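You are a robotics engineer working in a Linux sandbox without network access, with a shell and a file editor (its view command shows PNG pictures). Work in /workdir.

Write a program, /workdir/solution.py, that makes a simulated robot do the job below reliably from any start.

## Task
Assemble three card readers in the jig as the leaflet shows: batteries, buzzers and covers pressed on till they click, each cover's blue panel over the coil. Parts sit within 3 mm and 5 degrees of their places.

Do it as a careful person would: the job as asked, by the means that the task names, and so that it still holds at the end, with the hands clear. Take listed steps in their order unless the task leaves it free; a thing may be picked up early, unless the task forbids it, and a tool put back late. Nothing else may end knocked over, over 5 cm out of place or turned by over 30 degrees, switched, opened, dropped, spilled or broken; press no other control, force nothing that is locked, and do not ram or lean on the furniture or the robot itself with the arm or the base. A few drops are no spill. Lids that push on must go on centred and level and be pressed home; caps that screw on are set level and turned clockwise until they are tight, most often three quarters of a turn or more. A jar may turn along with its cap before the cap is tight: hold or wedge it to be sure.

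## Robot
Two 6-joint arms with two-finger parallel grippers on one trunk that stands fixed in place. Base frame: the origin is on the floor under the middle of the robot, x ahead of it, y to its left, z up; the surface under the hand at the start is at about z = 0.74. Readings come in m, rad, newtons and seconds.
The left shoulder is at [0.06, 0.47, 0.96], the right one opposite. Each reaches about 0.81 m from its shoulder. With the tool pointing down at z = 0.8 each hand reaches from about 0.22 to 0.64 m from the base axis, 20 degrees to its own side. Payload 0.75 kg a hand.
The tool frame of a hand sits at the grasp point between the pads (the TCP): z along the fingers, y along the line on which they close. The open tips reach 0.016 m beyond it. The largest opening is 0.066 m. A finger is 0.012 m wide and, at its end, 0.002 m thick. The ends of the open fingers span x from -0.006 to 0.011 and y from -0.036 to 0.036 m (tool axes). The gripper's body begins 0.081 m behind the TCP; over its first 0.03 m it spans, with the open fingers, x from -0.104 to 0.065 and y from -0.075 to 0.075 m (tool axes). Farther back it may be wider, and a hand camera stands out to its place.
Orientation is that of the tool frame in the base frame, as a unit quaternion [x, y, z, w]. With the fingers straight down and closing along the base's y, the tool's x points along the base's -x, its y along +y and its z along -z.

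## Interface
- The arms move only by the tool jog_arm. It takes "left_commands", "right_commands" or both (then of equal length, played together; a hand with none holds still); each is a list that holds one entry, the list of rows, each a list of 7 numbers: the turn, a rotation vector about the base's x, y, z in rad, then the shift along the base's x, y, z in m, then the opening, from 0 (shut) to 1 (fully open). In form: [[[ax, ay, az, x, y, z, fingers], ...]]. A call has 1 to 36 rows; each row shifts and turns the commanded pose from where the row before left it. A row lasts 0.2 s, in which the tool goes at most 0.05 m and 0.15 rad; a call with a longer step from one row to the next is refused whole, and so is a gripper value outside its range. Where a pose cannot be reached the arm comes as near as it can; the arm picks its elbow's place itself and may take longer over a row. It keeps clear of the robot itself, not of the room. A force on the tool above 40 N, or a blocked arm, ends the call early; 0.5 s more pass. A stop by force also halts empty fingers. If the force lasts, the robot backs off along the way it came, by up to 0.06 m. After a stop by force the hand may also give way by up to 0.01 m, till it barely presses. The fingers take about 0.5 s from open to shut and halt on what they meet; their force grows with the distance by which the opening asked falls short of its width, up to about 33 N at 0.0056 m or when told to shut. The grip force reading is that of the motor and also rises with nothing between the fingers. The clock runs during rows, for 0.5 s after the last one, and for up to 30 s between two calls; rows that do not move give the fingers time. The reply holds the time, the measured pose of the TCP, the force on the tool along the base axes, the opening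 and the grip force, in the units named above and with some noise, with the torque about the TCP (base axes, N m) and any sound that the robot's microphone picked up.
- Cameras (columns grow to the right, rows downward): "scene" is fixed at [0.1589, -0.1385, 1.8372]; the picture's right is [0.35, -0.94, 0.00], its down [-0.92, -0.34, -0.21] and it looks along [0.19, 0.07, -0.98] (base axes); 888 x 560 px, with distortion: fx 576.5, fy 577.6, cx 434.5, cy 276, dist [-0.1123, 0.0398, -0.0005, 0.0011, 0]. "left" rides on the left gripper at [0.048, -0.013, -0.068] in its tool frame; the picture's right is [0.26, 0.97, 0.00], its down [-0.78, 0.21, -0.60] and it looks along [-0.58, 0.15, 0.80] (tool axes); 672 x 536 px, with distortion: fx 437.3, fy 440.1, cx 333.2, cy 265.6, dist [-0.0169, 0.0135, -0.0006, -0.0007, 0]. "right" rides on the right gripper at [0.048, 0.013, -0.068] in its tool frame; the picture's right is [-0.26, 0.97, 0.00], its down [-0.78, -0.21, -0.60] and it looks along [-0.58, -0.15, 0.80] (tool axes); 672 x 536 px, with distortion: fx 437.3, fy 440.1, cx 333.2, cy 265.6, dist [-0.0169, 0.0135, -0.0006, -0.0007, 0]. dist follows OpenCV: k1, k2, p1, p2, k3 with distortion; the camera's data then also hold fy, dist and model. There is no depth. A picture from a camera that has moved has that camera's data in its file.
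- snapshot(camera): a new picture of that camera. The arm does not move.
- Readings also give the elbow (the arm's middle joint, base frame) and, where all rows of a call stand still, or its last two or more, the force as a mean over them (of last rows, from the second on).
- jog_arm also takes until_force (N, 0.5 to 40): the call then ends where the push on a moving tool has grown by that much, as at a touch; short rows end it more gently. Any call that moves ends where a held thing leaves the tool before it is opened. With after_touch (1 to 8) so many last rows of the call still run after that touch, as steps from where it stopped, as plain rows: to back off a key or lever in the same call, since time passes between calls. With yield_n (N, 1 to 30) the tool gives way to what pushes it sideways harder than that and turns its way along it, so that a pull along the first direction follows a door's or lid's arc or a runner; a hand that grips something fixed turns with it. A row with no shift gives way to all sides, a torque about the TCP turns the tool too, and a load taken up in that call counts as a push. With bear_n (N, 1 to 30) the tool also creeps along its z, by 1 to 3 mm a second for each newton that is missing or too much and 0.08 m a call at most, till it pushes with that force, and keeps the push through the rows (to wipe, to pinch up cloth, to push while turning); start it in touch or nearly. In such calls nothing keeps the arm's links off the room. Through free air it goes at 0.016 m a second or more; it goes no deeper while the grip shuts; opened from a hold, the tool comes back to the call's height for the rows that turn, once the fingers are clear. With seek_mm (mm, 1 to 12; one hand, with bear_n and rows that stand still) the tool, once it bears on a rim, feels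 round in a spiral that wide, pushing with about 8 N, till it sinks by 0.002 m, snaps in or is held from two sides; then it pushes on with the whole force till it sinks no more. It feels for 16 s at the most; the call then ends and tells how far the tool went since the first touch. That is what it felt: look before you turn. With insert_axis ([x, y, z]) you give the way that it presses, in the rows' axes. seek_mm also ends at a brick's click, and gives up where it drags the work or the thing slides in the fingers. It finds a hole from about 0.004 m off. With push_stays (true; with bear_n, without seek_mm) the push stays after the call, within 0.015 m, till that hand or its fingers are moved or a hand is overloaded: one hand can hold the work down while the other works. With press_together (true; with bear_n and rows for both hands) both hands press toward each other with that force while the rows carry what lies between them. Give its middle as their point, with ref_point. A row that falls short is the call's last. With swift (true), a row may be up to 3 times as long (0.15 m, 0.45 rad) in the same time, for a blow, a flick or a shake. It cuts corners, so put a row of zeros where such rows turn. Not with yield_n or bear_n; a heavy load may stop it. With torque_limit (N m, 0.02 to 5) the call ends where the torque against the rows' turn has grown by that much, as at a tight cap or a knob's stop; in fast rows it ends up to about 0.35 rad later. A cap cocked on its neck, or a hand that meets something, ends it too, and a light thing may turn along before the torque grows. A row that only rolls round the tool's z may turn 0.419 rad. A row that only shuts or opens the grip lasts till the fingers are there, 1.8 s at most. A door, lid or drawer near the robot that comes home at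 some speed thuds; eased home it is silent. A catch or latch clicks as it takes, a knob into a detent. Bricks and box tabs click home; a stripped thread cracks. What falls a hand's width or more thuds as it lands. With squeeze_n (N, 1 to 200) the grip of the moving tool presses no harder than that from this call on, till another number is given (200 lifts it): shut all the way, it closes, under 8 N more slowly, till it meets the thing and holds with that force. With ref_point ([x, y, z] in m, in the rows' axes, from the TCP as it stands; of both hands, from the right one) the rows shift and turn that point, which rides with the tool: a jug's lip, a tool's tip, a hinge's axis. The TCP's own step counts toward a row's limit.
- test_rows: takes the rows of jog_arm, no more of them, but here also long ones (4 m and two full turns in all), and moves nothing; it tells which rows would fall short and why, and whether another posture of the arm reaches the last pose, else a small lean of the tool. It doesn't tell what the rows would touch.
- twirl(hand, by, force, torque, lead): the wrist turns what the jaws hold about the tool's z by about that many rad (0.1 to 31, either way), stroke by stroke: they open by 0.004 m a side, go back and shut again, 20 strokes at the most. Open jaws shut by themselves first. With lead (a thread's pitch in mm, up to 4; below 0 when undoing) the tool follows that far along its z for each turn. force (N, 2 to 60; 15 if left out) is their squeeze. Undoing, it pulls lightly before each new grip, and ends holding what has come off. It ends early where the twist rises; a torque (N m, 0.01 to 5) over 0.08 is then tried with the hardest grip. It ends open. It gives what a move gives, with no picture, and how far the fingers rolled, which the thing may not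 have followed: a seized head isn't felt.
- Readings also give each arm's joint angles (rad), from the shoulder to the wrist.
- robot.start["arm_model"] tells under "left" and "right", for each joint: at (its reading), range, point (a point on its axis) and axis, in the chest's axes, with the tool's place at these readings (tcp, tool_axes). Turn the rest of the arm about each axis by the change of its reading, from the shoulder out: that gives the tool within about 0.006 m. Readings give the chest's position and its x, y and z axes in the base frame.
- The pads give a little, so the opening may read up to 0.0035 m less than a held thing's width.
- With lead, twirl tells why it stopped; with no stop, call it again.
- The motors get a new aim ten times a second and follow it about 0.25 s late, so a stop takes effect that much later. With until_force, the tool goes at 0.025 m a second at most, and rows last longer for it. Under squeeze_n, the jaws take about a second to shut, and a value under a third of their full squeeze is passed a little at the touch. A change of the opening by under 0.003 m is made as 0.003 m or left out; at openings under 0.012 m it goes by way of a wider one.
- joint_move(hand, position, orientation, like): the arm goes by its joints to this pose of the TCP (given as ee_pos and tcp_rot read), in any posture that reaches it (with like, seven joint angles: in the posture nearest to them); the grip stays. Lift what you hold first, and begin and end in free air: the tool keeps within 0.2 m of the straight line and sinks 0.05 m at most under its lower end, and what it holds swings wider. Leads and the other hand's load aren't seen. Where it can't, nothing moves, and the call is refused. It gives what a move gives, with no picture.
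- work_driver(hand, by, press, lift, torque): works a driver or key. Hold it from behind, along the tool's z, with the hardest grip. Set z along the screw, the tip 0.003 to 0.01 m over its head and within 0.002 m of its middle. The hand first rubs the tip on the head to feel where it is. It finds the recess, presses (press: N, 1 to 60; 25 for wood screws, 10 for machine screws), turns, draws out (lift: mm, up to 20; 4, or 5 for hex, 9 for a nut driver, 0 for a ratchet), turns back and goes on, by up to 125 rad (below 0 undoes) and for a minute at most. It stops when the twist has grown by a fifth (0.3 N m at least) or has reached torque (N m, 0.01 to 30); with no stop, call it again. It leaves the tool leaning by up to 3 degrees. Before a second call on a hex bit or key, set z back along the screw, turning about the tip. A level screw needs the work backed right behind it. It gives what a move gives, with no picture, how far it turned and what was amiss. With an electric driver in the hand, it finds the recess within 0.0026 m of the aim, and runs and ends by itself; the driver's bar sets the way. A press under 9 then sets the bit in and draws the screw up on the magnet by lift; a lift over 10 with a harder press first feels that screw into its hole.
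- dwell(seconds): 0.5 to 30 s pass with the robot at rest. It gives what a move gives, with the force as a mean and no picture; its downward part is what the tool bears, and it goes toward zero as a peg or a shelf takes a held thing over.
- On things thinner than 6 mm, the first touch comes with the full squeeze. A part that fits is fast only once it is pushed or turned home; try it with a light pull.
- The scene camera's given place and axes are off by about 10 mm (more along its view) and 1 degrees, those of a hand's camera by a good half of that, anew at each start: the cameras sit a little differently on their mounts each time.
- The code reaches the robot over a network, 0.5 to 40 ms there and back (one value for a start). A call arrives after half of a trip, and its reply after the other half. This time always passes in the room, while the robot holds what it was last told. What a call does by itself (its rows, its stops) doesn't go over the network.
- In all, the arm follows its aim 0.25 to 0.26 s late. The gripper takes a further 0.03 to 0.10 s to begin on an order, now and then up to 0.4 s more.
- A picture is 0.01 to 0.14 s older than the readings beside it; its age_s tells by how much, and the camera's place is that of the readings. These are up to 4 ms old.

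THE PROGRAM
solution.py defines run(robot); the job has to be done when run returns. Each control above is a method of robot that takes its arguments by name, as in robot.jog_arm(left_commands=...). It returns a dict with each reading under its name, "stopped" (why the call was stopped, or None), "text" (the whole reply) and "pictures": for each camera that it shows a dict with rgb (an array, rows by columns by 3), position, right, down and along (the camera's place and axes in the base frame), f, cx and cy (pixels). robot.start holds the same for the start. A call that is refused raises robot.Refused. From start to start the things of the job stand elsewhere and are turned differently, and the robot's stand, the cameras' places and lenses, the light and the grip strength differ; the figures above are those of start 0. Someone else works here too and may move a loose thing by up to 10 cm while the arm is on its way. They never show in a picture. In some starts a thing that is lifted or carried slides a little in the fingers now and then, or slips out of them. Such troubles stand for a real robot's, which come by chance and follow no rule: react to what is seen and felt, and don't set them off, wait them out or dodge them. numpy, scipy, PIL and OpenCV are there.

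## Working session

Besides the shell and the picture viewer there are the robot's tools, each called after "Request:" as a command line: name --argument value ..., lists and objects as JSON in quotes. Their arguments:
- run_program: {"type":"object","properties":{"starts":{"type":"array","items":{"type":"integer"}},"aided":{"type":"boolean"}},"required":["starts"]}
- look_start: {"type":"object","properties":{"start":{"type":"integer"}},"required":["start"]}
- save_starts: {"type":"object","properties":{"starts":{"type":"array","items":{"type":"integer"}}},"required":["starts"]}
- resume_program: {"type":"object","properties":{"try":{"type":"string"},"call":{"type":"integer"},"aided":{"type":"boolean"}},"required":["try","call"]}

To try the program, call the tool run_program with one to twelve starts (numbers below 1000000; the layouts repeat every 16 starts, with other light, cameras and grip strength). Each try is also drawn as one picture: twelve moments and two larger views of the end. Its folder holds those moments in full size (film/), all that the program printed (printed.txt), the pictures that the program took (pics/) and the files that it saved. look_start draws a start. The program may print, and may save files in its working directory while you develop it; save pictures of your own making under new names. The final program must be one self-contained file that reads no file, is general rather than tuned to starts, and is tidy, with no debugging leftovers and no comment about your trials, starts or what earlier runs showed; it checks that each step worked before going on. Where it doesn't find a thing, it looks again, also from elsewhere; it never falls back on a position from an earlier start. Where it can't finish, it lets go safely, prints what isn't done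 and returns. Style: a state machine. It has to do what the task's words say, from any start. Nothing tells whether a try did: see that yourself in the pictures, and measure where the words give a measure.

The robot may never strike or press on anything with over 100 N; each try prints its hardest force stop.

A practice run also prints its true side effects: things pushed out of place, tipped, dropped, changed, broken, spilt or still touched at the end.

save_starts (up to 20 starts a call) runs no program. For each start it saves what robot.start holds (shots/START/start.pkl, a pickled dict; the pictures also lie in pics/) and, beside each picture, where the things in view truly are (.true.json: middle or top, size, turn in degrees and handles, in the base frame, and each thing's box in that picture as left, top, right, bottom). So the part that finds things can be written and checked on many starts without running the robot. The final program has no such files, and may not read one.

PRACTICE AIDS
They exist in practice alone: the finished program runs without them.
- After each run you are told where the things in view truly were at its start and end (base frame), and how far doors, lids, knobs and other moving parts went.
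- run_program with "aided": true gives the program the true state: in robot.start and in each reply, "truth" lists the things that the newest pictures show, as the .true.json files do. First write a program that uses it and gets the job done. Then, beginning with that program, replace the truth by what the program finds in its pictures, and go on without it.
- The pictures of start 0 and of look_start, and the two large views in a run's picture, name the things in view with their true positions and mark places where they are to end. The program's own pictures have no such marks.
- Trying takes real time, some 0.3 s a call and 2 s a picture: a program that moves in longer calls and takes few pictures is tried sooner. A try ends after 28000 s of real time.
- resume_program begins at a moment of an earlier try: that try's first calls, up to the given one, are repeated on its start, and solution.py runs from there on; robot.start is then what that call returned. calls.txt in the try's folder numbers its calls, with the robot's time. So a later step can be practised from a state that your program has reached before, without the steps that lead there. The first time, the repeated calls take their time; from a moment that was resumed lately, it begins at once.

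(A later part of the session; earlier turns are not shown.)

```bash
cd /workdir; cat src/h_arm.py src/f_find.py
```

```text
# -------------------------------------------------------------------- arms

WIDEST = 0.066
TIP = np.array([3.5, 0, 16]) * MM

# A sinking arm draws in more finely than it reaches out, so it comes down at this slant from beyond its goal.
SLANT = 0.1

# Per joint: N m/rad; then in rad the reading less the aim in a forward turn, the play that friction leaves from there
# to a backward turn, without load and what the arm's weight adds, and how far the readings may be off.
STIFFNESS = np.array([43.0, 265.0, 227.0, 10.0, 37.0, 10.0])
LAG = np.array([-2.5, 5.5, 0, -2.5, -4.5, -2]) * 1e-3
PLAY = np.array([4.5, 1.5, 15, 4.5, 6.5, 3.5]) * 1e-3
PLAY_BY_WEIGHT = np.array([0, 36, 0, 0, 0, 0]) * 1e-3
OFFSET_SPREAD = np.array([25, 10, 12, 60, 25, 25]) * 1e-3
OFFSET_DRIFT = np.array([0.4, 0.4, 0.6, 0.8, 0.8, 0.8]) * 1e-3

# The joints whose torque shows how much of their play is open: the torque in a forward turn, and rad per N m.
FELT = [1, 2, 4]
FORWARD_TORQUE = np.array([-0.3, -0.8, -0.2])
TORQUE_BY_WEIGHT = np.array([-1.2, 0, 0])
GIVE = np.array([7.5, 8.8, 17]) * 1e-3

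NUDGES = np.stack(np.meshgrid(*[np.arange(-14, 15) * 0.5 * MM] * 3), -1).reshape(-1, 3)
NUDGES = NUDGES[NUDGES[:, 2] < -0.7 * MM]


def weight_share(joints):
    """How much of its greatest torque the arm's weight puts on the shoulder."""
    return max(0.2, 0.62 * np.sin(joints[1] + UPPER_BEND) + 0.38 * np.sin(joints[1] + joints[2]))


def play_at(joints):
    return PLAY + PLAY_BY_WEIGHT * weight_share(joints)


def aim_for(joints, change):
    """The aim that brings the joints to rest here, against weight and friction, when they come by this change."""
    return joints - LAG - play_at(joints) * np.clip(0.5 - change / 0.0016, 0, 1)


class Trouble(Exception):
    """A step did not work out."""


class Arm:
    """One arm with its camera. Its value in the belief is what the true joint angles differ from the readings."""

    def __init__(self, robot, name, belief):
        self.robot, self.name, self.belief = robot, name, belief
        self.side = 1 if name == 'left' else -1
        start = robot.start
        self.kinematics = Kinematics(np.add(start['arm_model'][name]['point'][1], start['chest position']))
        self.value = np.zeros(6)
        belief.reset(self, OFFSET_SPREAD)
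        self.mount = Body(belief, frame(self.kinematics.shoulder), spread_of(3, 0.2))
        self.read(start)
        self.camera = Body(belief, View(start['pictures'][name]).given, spread_of((5, 5, 10), 0.5), self)
        self.aim, self.sent, self.slack, self.grip, self.still = self.joints, self.joints, PLAY / 2, 1.0, 2
        self.held, self.hold_picture, self.clicked = None, None, False
        self.bench_colour, self.calibrated, self.parked, self.in_step = None, False, False, False

    def read(self, reply):
        """Takes the joints from a reply, sharpened by its finer reading of the tool's pose, and their torques."""
        self.width, self.squeeze = reply[f'{self.name}_gripper_width'], reply[f'{self.name}_grip_force']
        joints = np.array(reply[f'{self.name}_joint angles'])[JOINT_SLOTS] * JOINT_SIGNS[self.name]
        told = frame(reply[f'{self.name}_ee_pos'], Rotation.from_quat(reply[f'{self.name}_tcp_rot']).as_matrix())
        weights = np.repeat([6.0, 0.5], 3)
        rates = self.kinematics.jacobian(joints) * weights[:, None]
        error = pose_error(self.kinematics.tool(joints), told) * weights
        self.joints = joints + np.linalg.solve(rates.T @ rates + np.eye(6), rates.T @ error)
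        rates, force = self.kinematics.jacobian(joints), reply[f'{self.name}_force']
        self.load = norm(force)
        torque = reply[f'{self.name}_torque'] - np.linalg.lstsq(rates[3:, 3:].T, rates[:3, 3:].T @ force, 0.05)[0]
        self.torques = (rates.T @ np.r_[force, torque])[FELT] - FORWARD_TORQUE - TORQUE_BY_WEIGHT * weight_share(joints)

    @property
    def borne(self):
        """The force with which something holds the sinking tool up."""
        wrist = self.kinematics.links(self.joints)[1][3]
        return -self.torques[0] / norm((wrist - self.kinematics.shoulder)[:2])

    @property
    def outward(self):
        return rot_z(self.joints[0])[:, 0]

    @property
    def misplacement(self):
        return self.mount.value @ frame(-self.kinematics.shoulder)

    def tool(self, joints):
        return self.misplacement @ self.kinematics.tool(joints + self.value)

    def solve(self, poses):
        return self.kinematics.solve(inv(self.misplacement) @ poses) - self.value

    @property
    def pose(self):
        return self.tool(self.joints)

    def jacobian(self, point):
        return self.kinematics.jacobian(self.joints + self.value, point)

    def links(self, pose):
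        rates = self.jacobian(pose[:3, 3])
        return [(self, np.vstack([pose[:3, :3].T @ rates[:3], pose[:3, :3].T @ rates[3:]]))] + self.mount.links(pose)

    def reaches(self, poses, slack=0.0):
        joints = self.solve(poses)
        return ((joints > JOINT_LOW - slack) & (joints < JOINT_HIGH + slack)).all(-1)

    def error(self, goal, point):
        """The shift of a point that rides with the tool, and the turn, that are left to a pose of the tool."""
        return pose_error(self.pose @ frame(point), goal @ frame(point))

    def order(self, control, **arguments):
        """Calls the robot, and notes how far each aim must go forward before its joint follows."""
        before = self.joints
        try:
            reply = control(**arguments)
        except self.robot.Refused as refusal:
            self.in_step = False
            raise Trouble(f'the {self.name} arm refused a move: {refusal}')
        self.read(reply)
        self.clicked |= 'snap' in str(reply.get('heard'))
        moved, play = self.joints - before, play_at(self.joints)
        reckoned = np.clip(self.slack + moved - (self.aim - self.sent), 0, play)
        self.slack, self.sent = np.where(np.abs(moved) > 0.0008 + play / 10, play * (moved < 0), reckoned), self.aim
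        self.slack[FELT] += np.where(np.abs(moved[FELT]) > 0.006, 0.2, 0.6) * (GIVE * self.torques - self.slack[FELT])
        self.slack = np.clip(self.slack, 0, play)
        self.belief.loosen(self, OFFSET_DRIFT * min(1.0, norm(moved)) ** 0.5)
        if reply['stopped'] or 'out of reach' in reply['text']:
            self.in_step = False
            raise Trouble(f'the {self.name} arm was stopped: {reply["stopped"] or "out of reach"}')

    def jog(self, rows, rest=0):
        """Plays rows of turn and shift, then waits `rest` rows."""
        self.still, rows = rest + (0 if rows else self.still), rows + [np.zeros(6)] * rest
        for first in range(0, len(rows), 36):
            commands = [[[*map(float, row), self.grip] for row in rows[first:first + 36]]]
            self.order(self.robot.jog_arm, **{f'{self.name}_commands': commands})

    def sync(self):
        """Makes the robot's commanded pose known again, in free air."""
        self.aim, self.still = aim_for(np.clip(self.joints, JOINT_LOW, JOINT_HIGH), np.zeros(6)), 0
        pose = self.kinematics.tool(self.aim)
        self.order(self.robot.joint_move, hand=self.name, position=pose[:3, 3].tolist(),
                   orientation=Rotation.from_matrix(pose[:3, :3]).as_quat().tolist(),
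                   like=np.insert(self.aim * JOINT_SIGNS[self.name], 2, 0).tolist())
        self.in_step = True

    def send(self, aims, rest=0, stride=0.04):
        """Moves the aim through these joint angles."""
        rows = []
        for aim in aims:
            aim = np.clip(aim, AIM_LOW, AIM_HIGH)
            whole = pose_error(self.kinematics.tool(self.aim), self.kinematics.tool(aim))
            count = int(max(norm(whole[:3]) / stride, norm(whole[3:]) / 0.13, np.abs(aim - self.aim).max() / 0.12)) + 1
            while True:
                poses = [self.kinematics.tool(joints) for joints in np.linspace(self.aim, aim, count + 1)]
                steps = np.array([np.roll(pose_error(a, b), 3) for a, b in zip(poses, poses[1:])])
                if norm(steps[:, :3]).max() < 0.145 and norm(steps[:, 3:]).max() < 0.047:
                    break
                count += 1 + count // 8
            rows, self.aim = rows + list(steps), aim
        self.jog(rows, rest)

    def follow(self, path, rest=1, stride=0.04):
        """Goes through a list of joint angles."""
        changes = np.diff([self.joints, *path], axis=0)
        self.send([aim_for(joints, change) for joints, change in zip(path, changes)], rest, stride)

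    def line(self, *goals, rest=1):
        """Goes straight through poses close by, to within some millimetres."""
        poses = [self.pose]
        for goal in goals:
            start = poses[-1]
            error = pose_error(start, goal)
            shares = np.linspace(0, 1, int(norm(error[:3]) / 0.012) + 2)[1:]
            poses += [frame(start[:3, 3] + k * error[:3], spin(k * error[3:]) @ start[:3, :3]) for k in shares]
        self.follow(list(self.solve(np.array(poses[1:]))), rest, stride=0.02)

    def slide(self, shift):
        """Shifts the aim without a turn, which the robot follows more finely than any other move."""
        self.aim = self.kinematics.solve(shifted(self.kinematics.tool(self.aim), shift))
        self.jog([np.r_[0, 0, 0, shift]])

    def nudge(self, error, point, room):
        """Makes the one small downward slide that undoes most of an error, given the joints that friction holds.

        The tool may sink by `room`. Shoulder and elbow are kept ready to go on, for taking up play turns the hand."""
        changes = NUDGES @ np.linalg.inv(self.kinematics.jacobian(self.aim))[:, :3].T
        turns = np.clip(0, changes - self.slack, changes - self.slack + play_at(self.joints))
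        moves, slack = turns @ self.jacobian(carry(self.pose, point)).T, self.slack - changes + turns
        misses = (error * [1, 1, 1, 0.5, 0.5, 0.5] - moves) * [1, 1, 0.45, 0.02, 0.02, 0.05]
        costs = np.c_[misses, np.maximum(-moves[:, 2] - room, 0), slack[:, 1:3] * [0.06, 0.035], 0.04 * changes]
        barred = ((self.aim + changes < AIM_LOW) | (self.aim + changes > AIM_HIGH)).any(1)
        if barred.all():
            raise Trouble(f'the {self.name} arm cannot sink any further')
        self.slide(NUDGES[np.argmin(norm(costs) + barred)])

    def lower(self, goal, point, stride, meet=0.0):
        """Sinks in small steps to a pose, or till the tool rests on something. Returns the height left.

        It steers a point that rides with the tool to the pose's plumb line, which it is to meet that high over it."""
        stalls, error = 0, self.error(goal, point)
        for _ in range(30):
            height, outward = -error[2], error[:3] @ self.outward
            if height < 0.8 * MM:
                break
            drop = np.clip(height / 2, np.clip(height, 1.2 * MM, 2 * MM), stride)
            wanted = np.clip(outward + SLANT * max(height - drop - meet, 0), -0.45 * drop, 0.3 * drop)
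            error[:3] += (wanted - outward) * self.outward
            error *= not stalls
            error[2] = -drop
            self.nudge(error, point, min(height, 1.5 * stride) + 0.4 * MM)
            error = self.error(goal, point)
            stalls = stalls + 1 if height + error[2] < 0.3 * drop and self.borne > 1.5 else 0
            if stalls >= 2 or self.borne > 5:
                self.slide(np.clip(self.borne - 1, 1.2, 6) * MM * UP)
                break
        return -error[2]

    def line_up(self, goal, point, tolerance, lead=4 * MM):
        """Comes down to `lead` over a pose in free air, on course to bring a point of the tool this close to it.

        It starts anew from above when it is off course, or when the elbow has too much play open to steer."""
        way = UP + SLANT * self.outward
        for attempt in range(5):
            error, allowed = self.error(goal, point), tolerance * (1 + attempt / 5)
            height = -error[2]
            astray = abs(error[:3] @ self.outward + SLANT * height) > allowed + 0.14 * max(height, 0)
            astray |= attempt == 0 and self.slack[2] > 0.009
            if astray or norm(error[3:] * [0.025, 0.025, 0.055]) > allowed or not MM < height < lead + 18 * MM:
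                start = shifted(goal, (lead + 4 * MM) * way)
                self.line(shifted(start, 11 * MM * way), start)
            elif height < lead + MM and norm(error[:2]) < allowed + 1.5 * MM:
                break
            if self.lower(shifted(goal, min(lead, -self.error(goal, point)[2] - MM) * way), point, 5 * MM) > 1.5 * MM:
                break

    def lean(self, joints, point, force):
        """Pushes with a point of the tool, which rests on something at these joint angles.

        The shoulder works against its friction; the other joints are left where theirs holds them best."""
        torque = self.kinematics.jacobian(joints + self.value, carry(self.pose, point))[:3].T @ force
        self.send([aim_for(joints, np.eye(6)[1] * torque * 0.002) + torque / STIFFNESS], rest=1, stride=0.006)

    def push_home(self, point, forces):
        """Pushes down harder and harder till a snap is heard, and then eases off.

        A small part tips under a push that drifts, so each drift is met with a force the other way."""
        joints, start, aside = self.joints, carry(self.pose, point), np.zeros(3)
        for force in forces:
            self.lean(joints, point, aside - force * UP)
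            drift = carry(self.pose, point) - start
            if self.clicked or self.load > 33 or norm(drift) > 5 * MM:
                break
            aside[:2] = np.clip(aside[:2] - 0.6 * drift[:2] / MM, -3, 3)
        self.lean(joints, point, np.zeros(3))

    def open(self, width):
        grip = float(np.clip(width / WIDEST, 0, 1))
        if grip != self.grip:
            self.grip = grip
            self.jog([], rest=1)
        for _ in range(2):
            if grip > 0 and abs(self.width - grip * WIDEST) > 2.5 * MM:
                self.jog([], rest=2)


# Lightness, redness and blueness as log ratios to the bench's colour: means, then spreads.
COLOURS = {
    'table': ((-0.08, 0.0, 0.0), (0.25, 0.045, 0.05)),
    'grey': ((-0.12, -0.14, 0.19), (0.28, 0.04, 0.045)),
    'white': ((0.38, -0.12, 0.145), (0.14, 0.04, 0.04)),
    'navy': ((-0.44, -0.34, 0.53), (0.25, 0.08, 0.09)),
    'blue': ((-0.26, -0.48, 0.53), (0.26, 0.08, 0.08)),
    'sky': ((0.08, -0.54, 0.36), (0.26, 0.1, 0.07)),
    'yellow': ((0.1, 0.02, -0.7), (0.35, 0.08, 0.3)),
    'green': ((0.2, -0.17, -0.04), (0.2, 0.05, 0.07)),
    'black': ((-0.93, -0.1, 0.13), (0.28, 0.06, 0.09)),
}
LOOKS_LIKE = {'grey': ['grey'], 'shade': ['grey'], 'white': ['white', 'grey'], 'gold': ['yellow', 'table'],
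              'navy': ['navy', 'blue'], 'blue': ['blue', 'navy'], 'sky': ['sky'], 'yellow': ['yellow'],
              'green': ['green'], 'pale': ['green'], 'black': ['black']}
KEY_PAINT = {'jig': 'blue', 'chassis': 'grey', 'board': 'green', 'battery': 'sky', 'buzzer': 'black', 'cover': 'white'}
CELL = {'jig': 4 * MM, 'chassis': 2 * MM, 'board': 1.5 * MM, 'battery': MM, 'buzzer': MM, 'cover': 2 * MM}
SEARCH_YAWS = {'jig': np.arange(-110, -69, 4) * DEG, 'battery': np.arange(0, 180, 12) * DEG, 'buzzer': [0.0],
               **dict.fromkeys(('chassis', 'board', 'cover'), np.arange(0, 360, 10) * DEG)}


def colour_features(rgb):
    logs = np.log(cv2.GaussianBlur(rgb.astype(np.float32), (0, 0), 1.1) + 6)
    return np.dstack([logs[..., 1], logs[..., 0] - logs[..., 1], logs[..., 2] - logs[..., 1]])


def bench_colour(features, known=None):
    light, red, blue = features[::3, ::3].reshape(-1, 3).T
    wood = (red - blue > 0.17) & (red - blue < 0.7) & (red > 0.03) & (blue < -0.03) & (light > 4.2)
    if wood.mean() < (0.002 if known is None else 0.12):
        return np.array([4.9, 0.14, -0.17]) if known is None else known
    return np.array([np.percentile(light[wood], 60), np.median(red[wood]), np.median(blue[wood])])


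def colour_chances(features, bench):
    """For each colour class a map of how likely each pixel belongs to it."""
    relative = features - bench.astype(np.float32)
    odds = {}
    for name, (mean, spread) in COLOURS.items():
        square = cv2.transform(((relative - np.float32(mean)) / np.float32(spread)) ** 2, np.ones((1, 3), np.float32))
        odds[name] = (1 + square / 8) ** -5.5 / np.float32(np.prod(spread))
    total = sum(odds.values()) + np.float32(0.3)
    return {name: value / total for name, value in odds.items()}


def fill_shape(image, shape, pose, to_pixels, values=None):
    """Paints the solids of a shape into an image, from the lowest up."""
    points = carry(pose, np.vstack(shape.corners))
    bounds = np.cumsum([0] + [len(c) for c in shape.corners])
    pixels = np.round(np.clip(to_pixels(points), -3000, 3000) * 8).astype(np.int32)
    for k in np.argsort(np.maximum.reduceat(points[:, 2], bounds[:-1]), kind='stable'):
        hull = cv2.convexHull(pixels[bounds[k]:bounds[k + 1]])
        cv2.fillConvexPoly(image, hull, 1 if values is None else int(values[k]), 8, 3)
    return image


class Plan:
    """A picture's colour classes, laid out on a level plane."""

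    def __init__(self, view, low, high, z, cell):
        self.view, self.low, self.z, self.cell = view, np.array(low), z, cell
        xs, ys = (np.arange(a, b, cell) for a, b in zip(low, high))
        points = carry(inv(view.pose), np.dstack([*np.meshgrid(xs, ys), np.full((len(ys), len(xs)), z)]))
        self.grid = view.pixels(points).astype(np.float32)
        self.shown = (self.lay(view.clear, 0) > 0.9) & (points[..., 2] > 0.02)
        self.maps = {}

    def lay(self, image, outside):
        return cv2.remap(image, self.grid, None, cv2.INTER_LINEAR, borderValue=outside)

    def chance(self, classes):
        """+1 where the picture shows one of these classes, -1 where it shows another, 0 where it is hidden."""
        key = tuple(classes)
        if key not in self.maps:
            chance = sum(self.view.chances[name] * weight for name, weight in zip(classes, (1, 0.7)))
            self.maps[key] = (2 * self.lay(chance, 0) - 1) * self.shown
        return self.maps[key]

    def stencil(self, shape, pose, ground):
        """The parts of a shape's picture on this plane, centred on its origin: pairs of a chance map and a mask."""
        eye, edge = self.view.pose[:3, 3], max(2, round(0.005 / self.cell))

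        def to_cells(points):
            flat = eye + (points - eye) * ((self.z - eye[2]) / np.minimum(points[:, 2:] - eye[2], -0.01))
            return (flat[:, :2] - pose[:2, 3]) / self.cell

        half = int(min(np.abs(to_cells(carry(pose, np.vstack(shape.corners)))).max(), 70)) + edge + 2
        image = np.zeros((2 * half + 1,) * 2, np.uint8)
        fill_shape(image, shape, pose, lambda points: to_cells(points) + half, shape.paints + 1)
        body = (image > 0).astype(np.uint8)
        ring = cv2.dilate(body, np.ones((2 * edge + 1,) * 2, np.uint8)) > body
        groups = {}
        for name, classes in LOOKS_LIKE.items():
            groups[tuple(classes)] = groups.get(tuple(classes), False) | (image == PAINT_INDEX[name] + 1)
        return [(self.chance(classes), mask) for classes, mask in groups.items() if mask.any()] + [(ground, ring)], half

    def scores(self, shape, pose, ground, box):
        """How well the shape, turned as in `pose`, fits with its origin on each cell of a box of the plane."""
        parts, half = self.stencil(shape, pose, ground)
        total, weights = 0, 0
        for chance, mask in parts:
            padded = np.pad(chance, half)[box[1]:box[3] + 2 * half, box[0]:box[2] + 2 * half]
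            weight = mask.sum() ** 0.6
            total = total + weight / mask.sum() * cv2.matchTemplate(padded, mask.astype(np.float32), cv2.TM_CCORR)
            weights += weight
        return total / weights


def candidates(view, kind, low, high, rest, grounds, least):
    """Poses in an area, best first, at which the picture's colours fit a part that lies as `rest` says.

    It lies on one of these colours or, with none given, on any but its own."""
    shape, cell = SHAPES[kind], CELL[kind]
    top = shape.heights(rest)
    size = np.sort(shape.high - shape.low)
    plan = Plan(view, np.array(low) - size[2] / 2, np.array(high) + size[2] / 2, (top.min() + 2 * top.max()) / 3, cell)
    width = int(0.7 * size[1] / cell) | 1
    own = plan.chance(LOOKS_LIKE[KEY_PAINT[kind]])
    dense, ground = cv2.blur(np.maximum(own, 0), (width, width)), plan.chance(grounds) if grounds else -own
    count, _, boxes, centres = cv2.connectedComponentsWithStats((dense > 0.15).astype(np.uint8))
    found = []
    for (x, y, w, h, _), centre in zip(boxes[1:], centres[1:]):
        box = [max(x - width, 0), max(y - width, 0), min(x + w + width, dense.shape[1]),
               min(y + h + width, dense.shape[0])]
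        turned = [frame(np.r_[plan.low + centre * cell, 0], rot_z(yaw)) @ rest for yaw in SEARCH_YAWS[kind]]
        scores = np.array([plan.scores(shape, pose, ground, box) for pose in turned])
        for _ in range(3):
            k, row, column = np.unravel_index(scores.argmax(), scores.shape)
            if scores[k, row, column] < least:
                break
            place = plan.low + (np.array([column, row]) + box[:2]) * cell
            if np.all((place > low) & (place < high)):
                found.append((-scores[k, row, column], frame(np.r_[place, rest[2, 3]], turned[k][:3, :3])))
            scores[:, max(row - width, 0):row + width + 1, max(column - width, 0):column + width + 1] = -1
    return [pose for _, pose in sorted(found, key=lambda item: item[0])]
```

```bash
cd /workdir; cat dev/sab.py dev/sub.py pl pf; ls; ls runs 2>/dev/null | tail -30; cat build.py
```

```text
# ======== dev: drops a part now and then while it is brought (test of the recovery)
_SAB=dict(rng=None,kinds=[],count=0)
_jog=Arm.jog
def _sabjog(self,rows,rest=0):
    R=_R[0]
    if _SAB['rng'] is None: _SAB['rng']=np.random.default_rng(int(abs(R.start['left_ee_pos'][0]*1e4)+R.start['pictures']['left']['rgb'].sum())%100000)
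    g=_SAB['rng']
    if 'plan' not in _SAB: _SAB['plan']=[k for k,p in zip(ORDER,(0.3,0.4,0.8,0.8,0.7)) if g.random()<p]; print('PLAN',_SAB['plan'])
    if R._state=='bring' and self.held and len(rows)>3 and self.held.kind in _SAB['plan'] and self.held.kind not in _SAB['kinds'] and g.random()<0.55:
        _SAB['count']+=1; _SAB['kinds'].append(self.held.kind)
        k=int(min(len(rows)-1,len(rows)*(0.35+0.75*g.random()))); k0=max(0,k-33)
        if k0: _jog(self,rows[:k0])
        wide=min(1.0,(self.width+0.008)/WIDEST)
        cmd=[[*map(float,r),0.0] for r in rows[k0:k]]+[[*map(float,r),wide] for r in (rows+[np.zeros(6)]*2)[k:k+2]]
        self.order(self.robot.jog_arm,**{f'{self.name}_commands':[cmd]}); _jog(self,[],3); self.in_step=False
        raise Trouble('SABOTAGE %s row %d/%d'%(self.held.kind,k,len(rows)))
    _jog(self,rows,rest)
Arm.jog=_sabjog
def sub(f,a,b):
    f='/workdir/'+f; s=open(f).read(); assert a in s,(f,a); open(f,'w').write(s.replace(a,b,1))
def between(f,a,b,new):
    """replace from the start of a up to the start of b"""
    f='/workdir/'+f; s=open(f).read(); i=s.index(a); j=s.index(b,i+1) if b else len(s); open(f,'w').write(s[:i]+new+s[j:])
#!/bin/bash
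# pl RUN : printed log without noise
f=$(ls -d /workdir/runs/$1)/log.txt; [ -f $f ] || f=$(dirname $f)/printed.txt
sed -E "s/,? ?'stops so far[^']*'//" $f | grep -v -E '^    #[0-9]+ None \[\]' | sed -E 's/ +/ /g; s/\[ /[/g; s/ cpu[0-9]+//'
#!/bin/bash
# pf RUN pattern [n] : log from the last line matching the pattern, without motion lines
./pl $1 | grep -v -E '^ (line|lower|lean|open)' | awk -v p="$2" '$0~p{n=NR} {a[NR]=$0} END{for(i=n-2;i<=NR;i++)print a[i]}' | head -${3:-40} | cut -c1-170
build.py
dev
pf
pics
pl
runs
shots
solution.py
src
src_021
start0
v
020_start32
020_start35
020_start37
020_start39
020_start43
020_start44
021_start100
021_start101
021_start102
021_start103
021_start104
021_start105
021_start106
021_start107
021_start108
021_start109
021_start110
021_start111
022_start112
022_start113
022_start114
022_start115
022_start116
022_start117
022_start118
022_start119
022_start120
022_start121
022_start122
022_start123
import glob,sys,re,pickle,base64,zlib
src=''.join(open(f).read() for f in sorted(glob.glob('/workdir/src/*.py')))
if 'final' not in sys.argv:
    job=src[src.index('    # States'):]
    names=[n for n in re.findall(r'    def (\w+)\(self\):',job)]
    src+='\nSTATES_DEV=%r\nRESUME=None\n'%names+open('/workdir/dev/rec.py').read()
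    for a in sys.argv[1:]:
        if a.startswith('resume='):
            run,n,state=a[7:].split(':'); d=pickle.load(open(f'/workdir/runs/{run}/log.pkl','rb'))
            e=[e for e in d['log'] if e['n']==int(n)][0]
            src+='\nRESUME=(%r,%r,%r)\n'%(base64.b64encode(zlib.compress(e['dump'])),int(n)-1,state)
        else: src+='\n'+open(a).read()
open('/workdir/solution.py','w').write(src)
compile(src,'s','exec'); print('built',len(src.splitlines()),'lines')
```

```bash
cd /workdir; cat src/g_fit.py | sed -n 1,215p; grep -n "class Thing" -A48 src/*.py | cut -d- -f3- | head -70; cat dev/s3.py dev/p2.py
```

```text
EDGE_NOISE = 1.2
SHAPE_ERROR = spread_of(0.15, 0.15)
RANDOM = np.random.default_rng(0)


class Fit:
    """A shape's pose in the camera's frame, fitted to a picture's edges under a prior about `expected`."""

    def __init__(self, view, shape, others, start, expected, prior, reaches, open_air=False):
        pose, outline, stiffness = start, None, np.linalg.inv(prior)
        for number, reach in enumerate(reaches):
            if number % 2 == 0:
                outline = Outline(view, [(shape, pose)] + others, 0)
            found, normals, weight = outline.match(view, pose, reach)
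            counted = outline.open_air if open_air else np.ones(len(weight), bool)
            for _ in range(4):
                miss, rates = edge_terms(view, pose, outline.points, found, normals)
                trust = counted * weight / (1 + (miss / (0.3 * reach)) ** 2) ** 1.5 / EDGE_NOISE ** 2
                self.information, away = rates.T @ (rates * trust[:, None]), six_of(inv(expected) @ pose)
                self.pull = self.information @ away - rates.T @ (trust * miss)
                pose = pose @ step(np.linalg.solve(self.information + stiffness, self.pull) - away)
        self.pose, self.count = pose, counted.sum()
        self.surprise = away @ stiffness @ away
        tolerance = np.maximum(EDGE_NOISE, 0.3 * MM * view.focal[0] / carry(pose, outline.points)[:, 2])
        plain = counted * np.minimum(norm(outline.change) / 40, 1)
        self.quality = plain[(np.abs(miss) < tolerance) & (weight > 0.1)].sum() / max(plain.sum(), 1)
        self.merit = self.quality * min(1, self.count / 25) - 0.003 * self.surprise


def likely_starts(view, outline, pose, prior, rates, spread):
    """Searches the prior by sampling for poses at which the outline meets many edges."""
    reach = int(min(3.5 * spread + 4, 110))
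    response = outline.responses(view, pose, reach)[2]
    response = np.minimum(response / np.clip(0.22 * norm(outline.change), 4, 25)[:, None], 1).astype(np.float32)
    root, rows = np.linalg.cholesky(prior), np.arange(len(rates))
    samples, moves = 1.3 * RANDOM.normal(size=(2500, 6)), rates @ root
    for scale in (0.4, 0.2, 0.1, 0.05):
        width = max(1, min(round(0.6 * scale * spread), 8))
        soft = cv2.blur(cv2.dilate(response, np.ones((1, 2 * width + 1), np.uint8)), (2 * width + 1, 1))
        columns = np.clip(np.round(samples @ moves.T).astype(int) + reach + 1, 0, 2 * reach + 2)
        scores = soft[rows, columns].mean(1) - 0.003 * (samples ** 2).sum(1)
        elite = samples[np.argsort(-scores)[:40]]
        samples = np.vstack([elite, np.repeat(elite, 25, 0) + scale * RANDOM.normal(size=(1000, 6))])
    distinct = []
    for sample in elite:
        if all(np.abs(moves @ (sample - other)).mean() > 3 for other in distinct):
            distinct.append(sample)
    return [pose @ step(root @ sample) for sample in distinct[:2]]


def fit_shape(view, shape, others, expected, prior):
    """The best fit of a shape near its expected pose, or None if too little of it shows."""
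    outline = Outline(view, [(shape, expected)] + others, 0, pitch=9 if shape.radius > 0.03 else 5)
    if len(outline.points) < 8:
        return None
    pixels, normals, _ = outline.responses(view, expected, 0)
    rates = edge_terms(view, expected, outline.points, pixels, normals)[1]
    spread = np.sqrt(np.percentile(((rates @ prior) * rates).sum(1), 80))
    fits = [Fit(view, shape, others, expected, expected, prior, (np.clip(round(2 * spread), 4, 9), 4, 3))]
    if spread > 2 or fits[0].quality < 0.55:
        reaches = (10, 6, 4, 3, 3) if spread > 8 else (5, 4, 3)
        fits += [Fit(view, shape, others, start, expected, prior, reaches)
                 for start in likely_starts(view, outline, expected, prior, rates, max(spread, 2))]
    return max(fits, key=lambda fit: fit.merit)


def colour_check(view, shape, others, pose):
    """The share of a shape that should show in a picture, and how well the colours there agree with it."""
    corners = carry(pose, np.vstack(shape.corners))
    flat = np.clip(corners[:, :2] / np.maximum(corners[:, 2:], 0.02), -1.3, 1.3)
    grid = np.meshgrid(*np.linspace(flat.min(0), flat.max(0), 24).T)
    rays = np.c_[grid[0].ravel(), grid[1].ravel(), np.ones(24 * 24)]
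    depth, paint = first_hits([(shape, pose)], rays)[:2]
    pixels = view.pixels(rays)
    shown = (depth < first_hits(others, rays)[0]) & view.inside(pixels, 2)
    if shown.sum() < 4:
        return 0.0, 0.0
    columns, rows = np.round(pixels[shown]).astype(int).T
    agreement = np.zeros(len(rows))
    for name, classes in LOOKS_LIKE.items():
        agreement += (paint[shown] == PAINT_INDEX[name]) * sum(view.chances[c][rows, columns] for c in classes)
    return shown.sum() / np.isfinite(depth).sum(), agreement.mean()


def fit_fingers(view, shape, given):
    """The tool's pose in the camera's frame, from the dark outline of the open fingers."""
    light = cv2.GaussianBlur(view.rgb.max(2).astype(np.float32), (0, 0), 1.5)
    dark = np.clip((0.5 * np.percentile(light, 70) - light) / 15, -1, 1)[:400:4, ::4]

    def cover(pose):
        mask = fill_shape(np.zeros(dark.shape, np.uint8), shape, pose, lambda points: view.pixels(points) / 4)
        return dark[mask > 0].sum()

    pose = given
    for stride, counts in ((5 * MM, (3, 3, 6)), (2 * MM, (2, 2, 3))):
        shifts = np.stack(np.meshgrid(*(np.arange(-n, n + 1) for n in counts)), -1).reshape(-1, 3) * stride
        pose = max((shifted(pose, shift) for shift in shifts), key=cover)
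    pose = Fit(view, shape, [], pose, pose, np.diag(spread_of(8, 0.05) ** 2), (20, 12, 8, 6), open_air=True).pose
    return Fit(view, shape, [], pose, given, np.diag(spread_of(10, 0.5) ** 2), (6, 4, 3, 3), open_air=True)


# ------------------------------------------------------------------ belief

def variance(spread):
    """A covariance from six standard deviations, or the covariance that is given."""
    return np.diag(spread ** 2) if spread.ndim == 1 else spread


class Belief:
    """A Kalman filter over the joints' offsets, the cameras' mounts and the poses of all things."""

    def __init__(self):
        self.members, self.covariance = [], np.zeros((0, 0))

    def slot(self, member):
        return 6 * self.members.index(member) + np.arange(6)

    def reset(self, member, spread):
        if member not in self.members:
            self.members.append(member)
            self.covariance = np.pad(self.covariance, (0, 6))
        slot = self.slot(member)
        self.covariance[slot] = self.covariance[:, slot] = 0
        self.loosen(member, spread)

    def loosen(self, member, spread):
        slot = self.slot(member)
        self.covariance[np.ix_(slot, slot)] += variance(spread)

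    def forget(self, member):
        slot = self.slot(member)
        self.covariance = np.delete(np.delete(self.covariance, slot, 0), slot, 1)
        self.members.remove(member)

    def matrix(self, rates):
        matrix = np.zeros((6, len(self.covariance)))
        for member, block in rates:
            matrix[:, self.slot(member)] += block
        return matrix

    def doubt(self, rates):
        matrix = self.matrix(rates)
        return matrix @ self.covariance @ matrix.T

    def fuse(self, rates, information, pull, floor=SHAPE_ERROR):
        """Takes in a measurement of a pose that depends on the members by `rates`."""
        soften = np.linalg.inv(np.eye(6) + information * floor ** 2)
        information, pull, matrix = soften @ information, soften @ pull, self.matrix(rates)
        link = self.covariance @ matrix.T
        gain = link @ np.linalg.inv(np.eye(6) + information @ matrix @ link)
        self.covariance -= gain @ information @ link.T
        self.covariance = (self.covariance + self.covariance.T) / 2
        for member, change in zip(self.members, (gain @ pull).reshape(-1, 6)):
            member.value = member.value + change if member.value.ndim == 1 else member.value @ step(change)


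class Body:
    """A frame whose pose in its parent's frame the belief keeps up to date."""

    def __init__(self, belief, pose, spread, parent=None):
        self.belief = belief
        self.put(pose, spread, parent)

    def put(self, pose, spread, parent=None):
        self.parent, self.value = parent, pose if parent is None else inv(parent.pose) @ pose
        self.belief.reset(self, spread)

    @property
    def pose(self):
        return self.value if self.parent is None else self.parent.pose @ self.value

    def links(self, pose):
        """How a frame that rides with this one steps, for a step of each member that carries it."""
        own = [(self, adjoint(inv(pose) @ self.pose))]
        return own if self.parent is None else own + self.parent.links(pose)


class Thing(Body):
    """The jig or a part. Its parent is the arm that holds it or the thing that it sits in, if any."""

    def __init__(self, belief, kind, pose, spread):
        super().__init__(belief, pose, spread)
        self.kind, self.failures, self.fallen = kind, 0, False

    @property
    def tumbled(self):
        return self.pose[2, 2] < np.cos(45 * DEG)

    @property
    def shape(self):
        return (TUMBLED_SHAPES if self.kind in SMALL and self.tumbled else SHAPES)[self.kind]

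    @property
    def middle(self):
        return carry(self.pose, self.shape.middle)

    @property
    def doubt(self):
        slot = self.belief.slot(self)[:2]
        return np.sqrt(self.belief.covariance[slot, slot].max())

    @property
    def level(self):
        return tilt_of(self.pose) < 8 * DEG

    @property
    def loose(self):
        return self.parent is None and self.kind not in ('jig', 'leaflet')
src/g_fit.py:180:class Thing(Body):
    """The jig or a part. Its parent is the arm that holds it or the thing that it sits in, if any."""

    def __init__(self, belief, kind, pose, spread):
        super().__init__(belief, pose, spread)
        self.kind, self.failures, self.fallen = kind, 0, False

    @property
    def tumbled(self):
        return self.pose[2, 2] < np.cos(45 * DEG)

    @property
    def shape(self):
        return (TUMBLED_SHAPES if self.kind in SMALL and self.tumbled else SHAPES)[self.kind]

    @property
    def middle(self):
        return carry(self.pose, self.shape.middle)

    @property
    def doubt(self):
        slot = self.belief.slot(self)[:2]
        return np.sqrt(self.belief.covariance[slot, slot].max())

    @property
    def level(self):
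        return tilt_of(self.pose) < 8 * DEG

    @property
    def loose(self):
        return self.parent is None and self.kind not in ('jig', 'leaflet')
exec(open('/workdir/dev/rp.py').read())
_fs=fit_shape
ims=[]
for a in sys.argv[2:]:
    r,n=a.split(':'); R=Run(r); S=R.sight(int(n)); w=S.world; kind=sys.argv[1]; print(a)
    def fit_shape(view,shape,o,e,p):
        f=_fs(view,shape,o,e,p)
        if f and shape in (SHAPES[kind],TUMBLED_SHAPES[kind]) and LOG:
            P=view.pose@f.pose; print('   ',np.round(carry(view.pose@e,shape.middle)*1e3),np.round(carry(P,shape.middle)*1e3),'low %.0f t%.0f q%.2f m%.2f n%d'%(1e3*(shape.heights(P).min()-TABLE_Z),tilt_of(P)/DEG,f.quality,f.merit,f.count))
            px=view.pixels(carry(e,shape.middle)); items=[]
            for Q,good in((e,(255,0,255)),(f.pose,(0,255,0))):
                ol=Outline(view,[(shape,Q)]+o,0); q=view.pixels(carry(Q,ol.points)); fo,no,wt=ol.match(view,Q,3); ok=(np.abs(((fo-q)*no).sum(1))<1.2)&(wt>0.1)|(Q is e)
                items+=[(q[ok],good),(q[~ok],(0,0,255))]
            ims.append(draw(view,items,1.35,(px[0]-90,px[1]-90,px[0]+90,px[1]+90),False))
        return f
    LOG=False
    near=sorted(w.loose(kind),key=lambda t:norm(t.middle-S.view.pose[:3,3]))
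    if near and norm(near[0].middle-S.view.pose[:3,3])<CLOSE: w.forget(near[0])
    S.review(); LOG=True; c=len(w.things); S.discover_fallen(kind)
    for t in w.things[c:]: f=S.fit(t); print("  ->",np.round(t.middle*1e3),round(tilt_of(t.pose)/DEG),"refit q%.2f"%f.quality,S.colours(t))
grid(ims,5,'s2.png')
exec(open('/workdir/dev/rp.py').read())
for a in sys.argv[1:]:
    r,n=a.split(':'); R=Run(r); n=min([k for k in R.snaps if k>=int(n)]); j=R.job(n); w=j.world; P=Planner(w); j.planner=P
    waiting=[s for s in j.seats if not s.done]; kind=waiting[0].kind
    S=R.sight(n); w=S.world; j=S.job; P=Planner(w); waiting=[s for s in j.seats if not s.done]
    if os.environ.get('RE'):
        for t in w.loose(kind):
            if norm(t.middle-S.view.pose[:3,3])<CLOSE and (t.pose[2,3]>TABLE_Z+0.004 or not t.level): w.forget(t)
        S.review().discover_fallen(kind)
    parts=w.loose(kind); print(a,n,kind,[(np.round(t.middle*1e3),round(tilt_of(t.pose)/DEG)) for t in parts])
    astray=[p for p in parts if p.pose[2,3]>TABLE_Z+FOAM_HEIGHT+4*MM or not p.level]
    t=time.time(); m=P.next_move(astray or parts,[s for s in waiting if s.kind==kind]); t=time.time()-t
    if m is None: print('   none %.1fs'%t); continue
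    T=m.tool if m.grasp else np.eye(4)
    print('   %.1fs cost %.1f'%(t,m.cost),m.arm.name,'seat' if m.seat else np.round(m.spot[:2,3]*1e3),'drag' if not m.grasp else 'w%.0f odd%.1f lean %.0f closing %.0f turn %.0f rest %.0f open %s'%(m.grasp.width*1e3,m.grasp.oddness,180-tilt_of(T)/DEG,np.arcsin(T[2,1])/DEG,tilt_of(m.turn)/DEG,tilt_of(m.rest)/DEG,P.grip_opening(T,m.grasp.width,m.part,TIGHT)))
```

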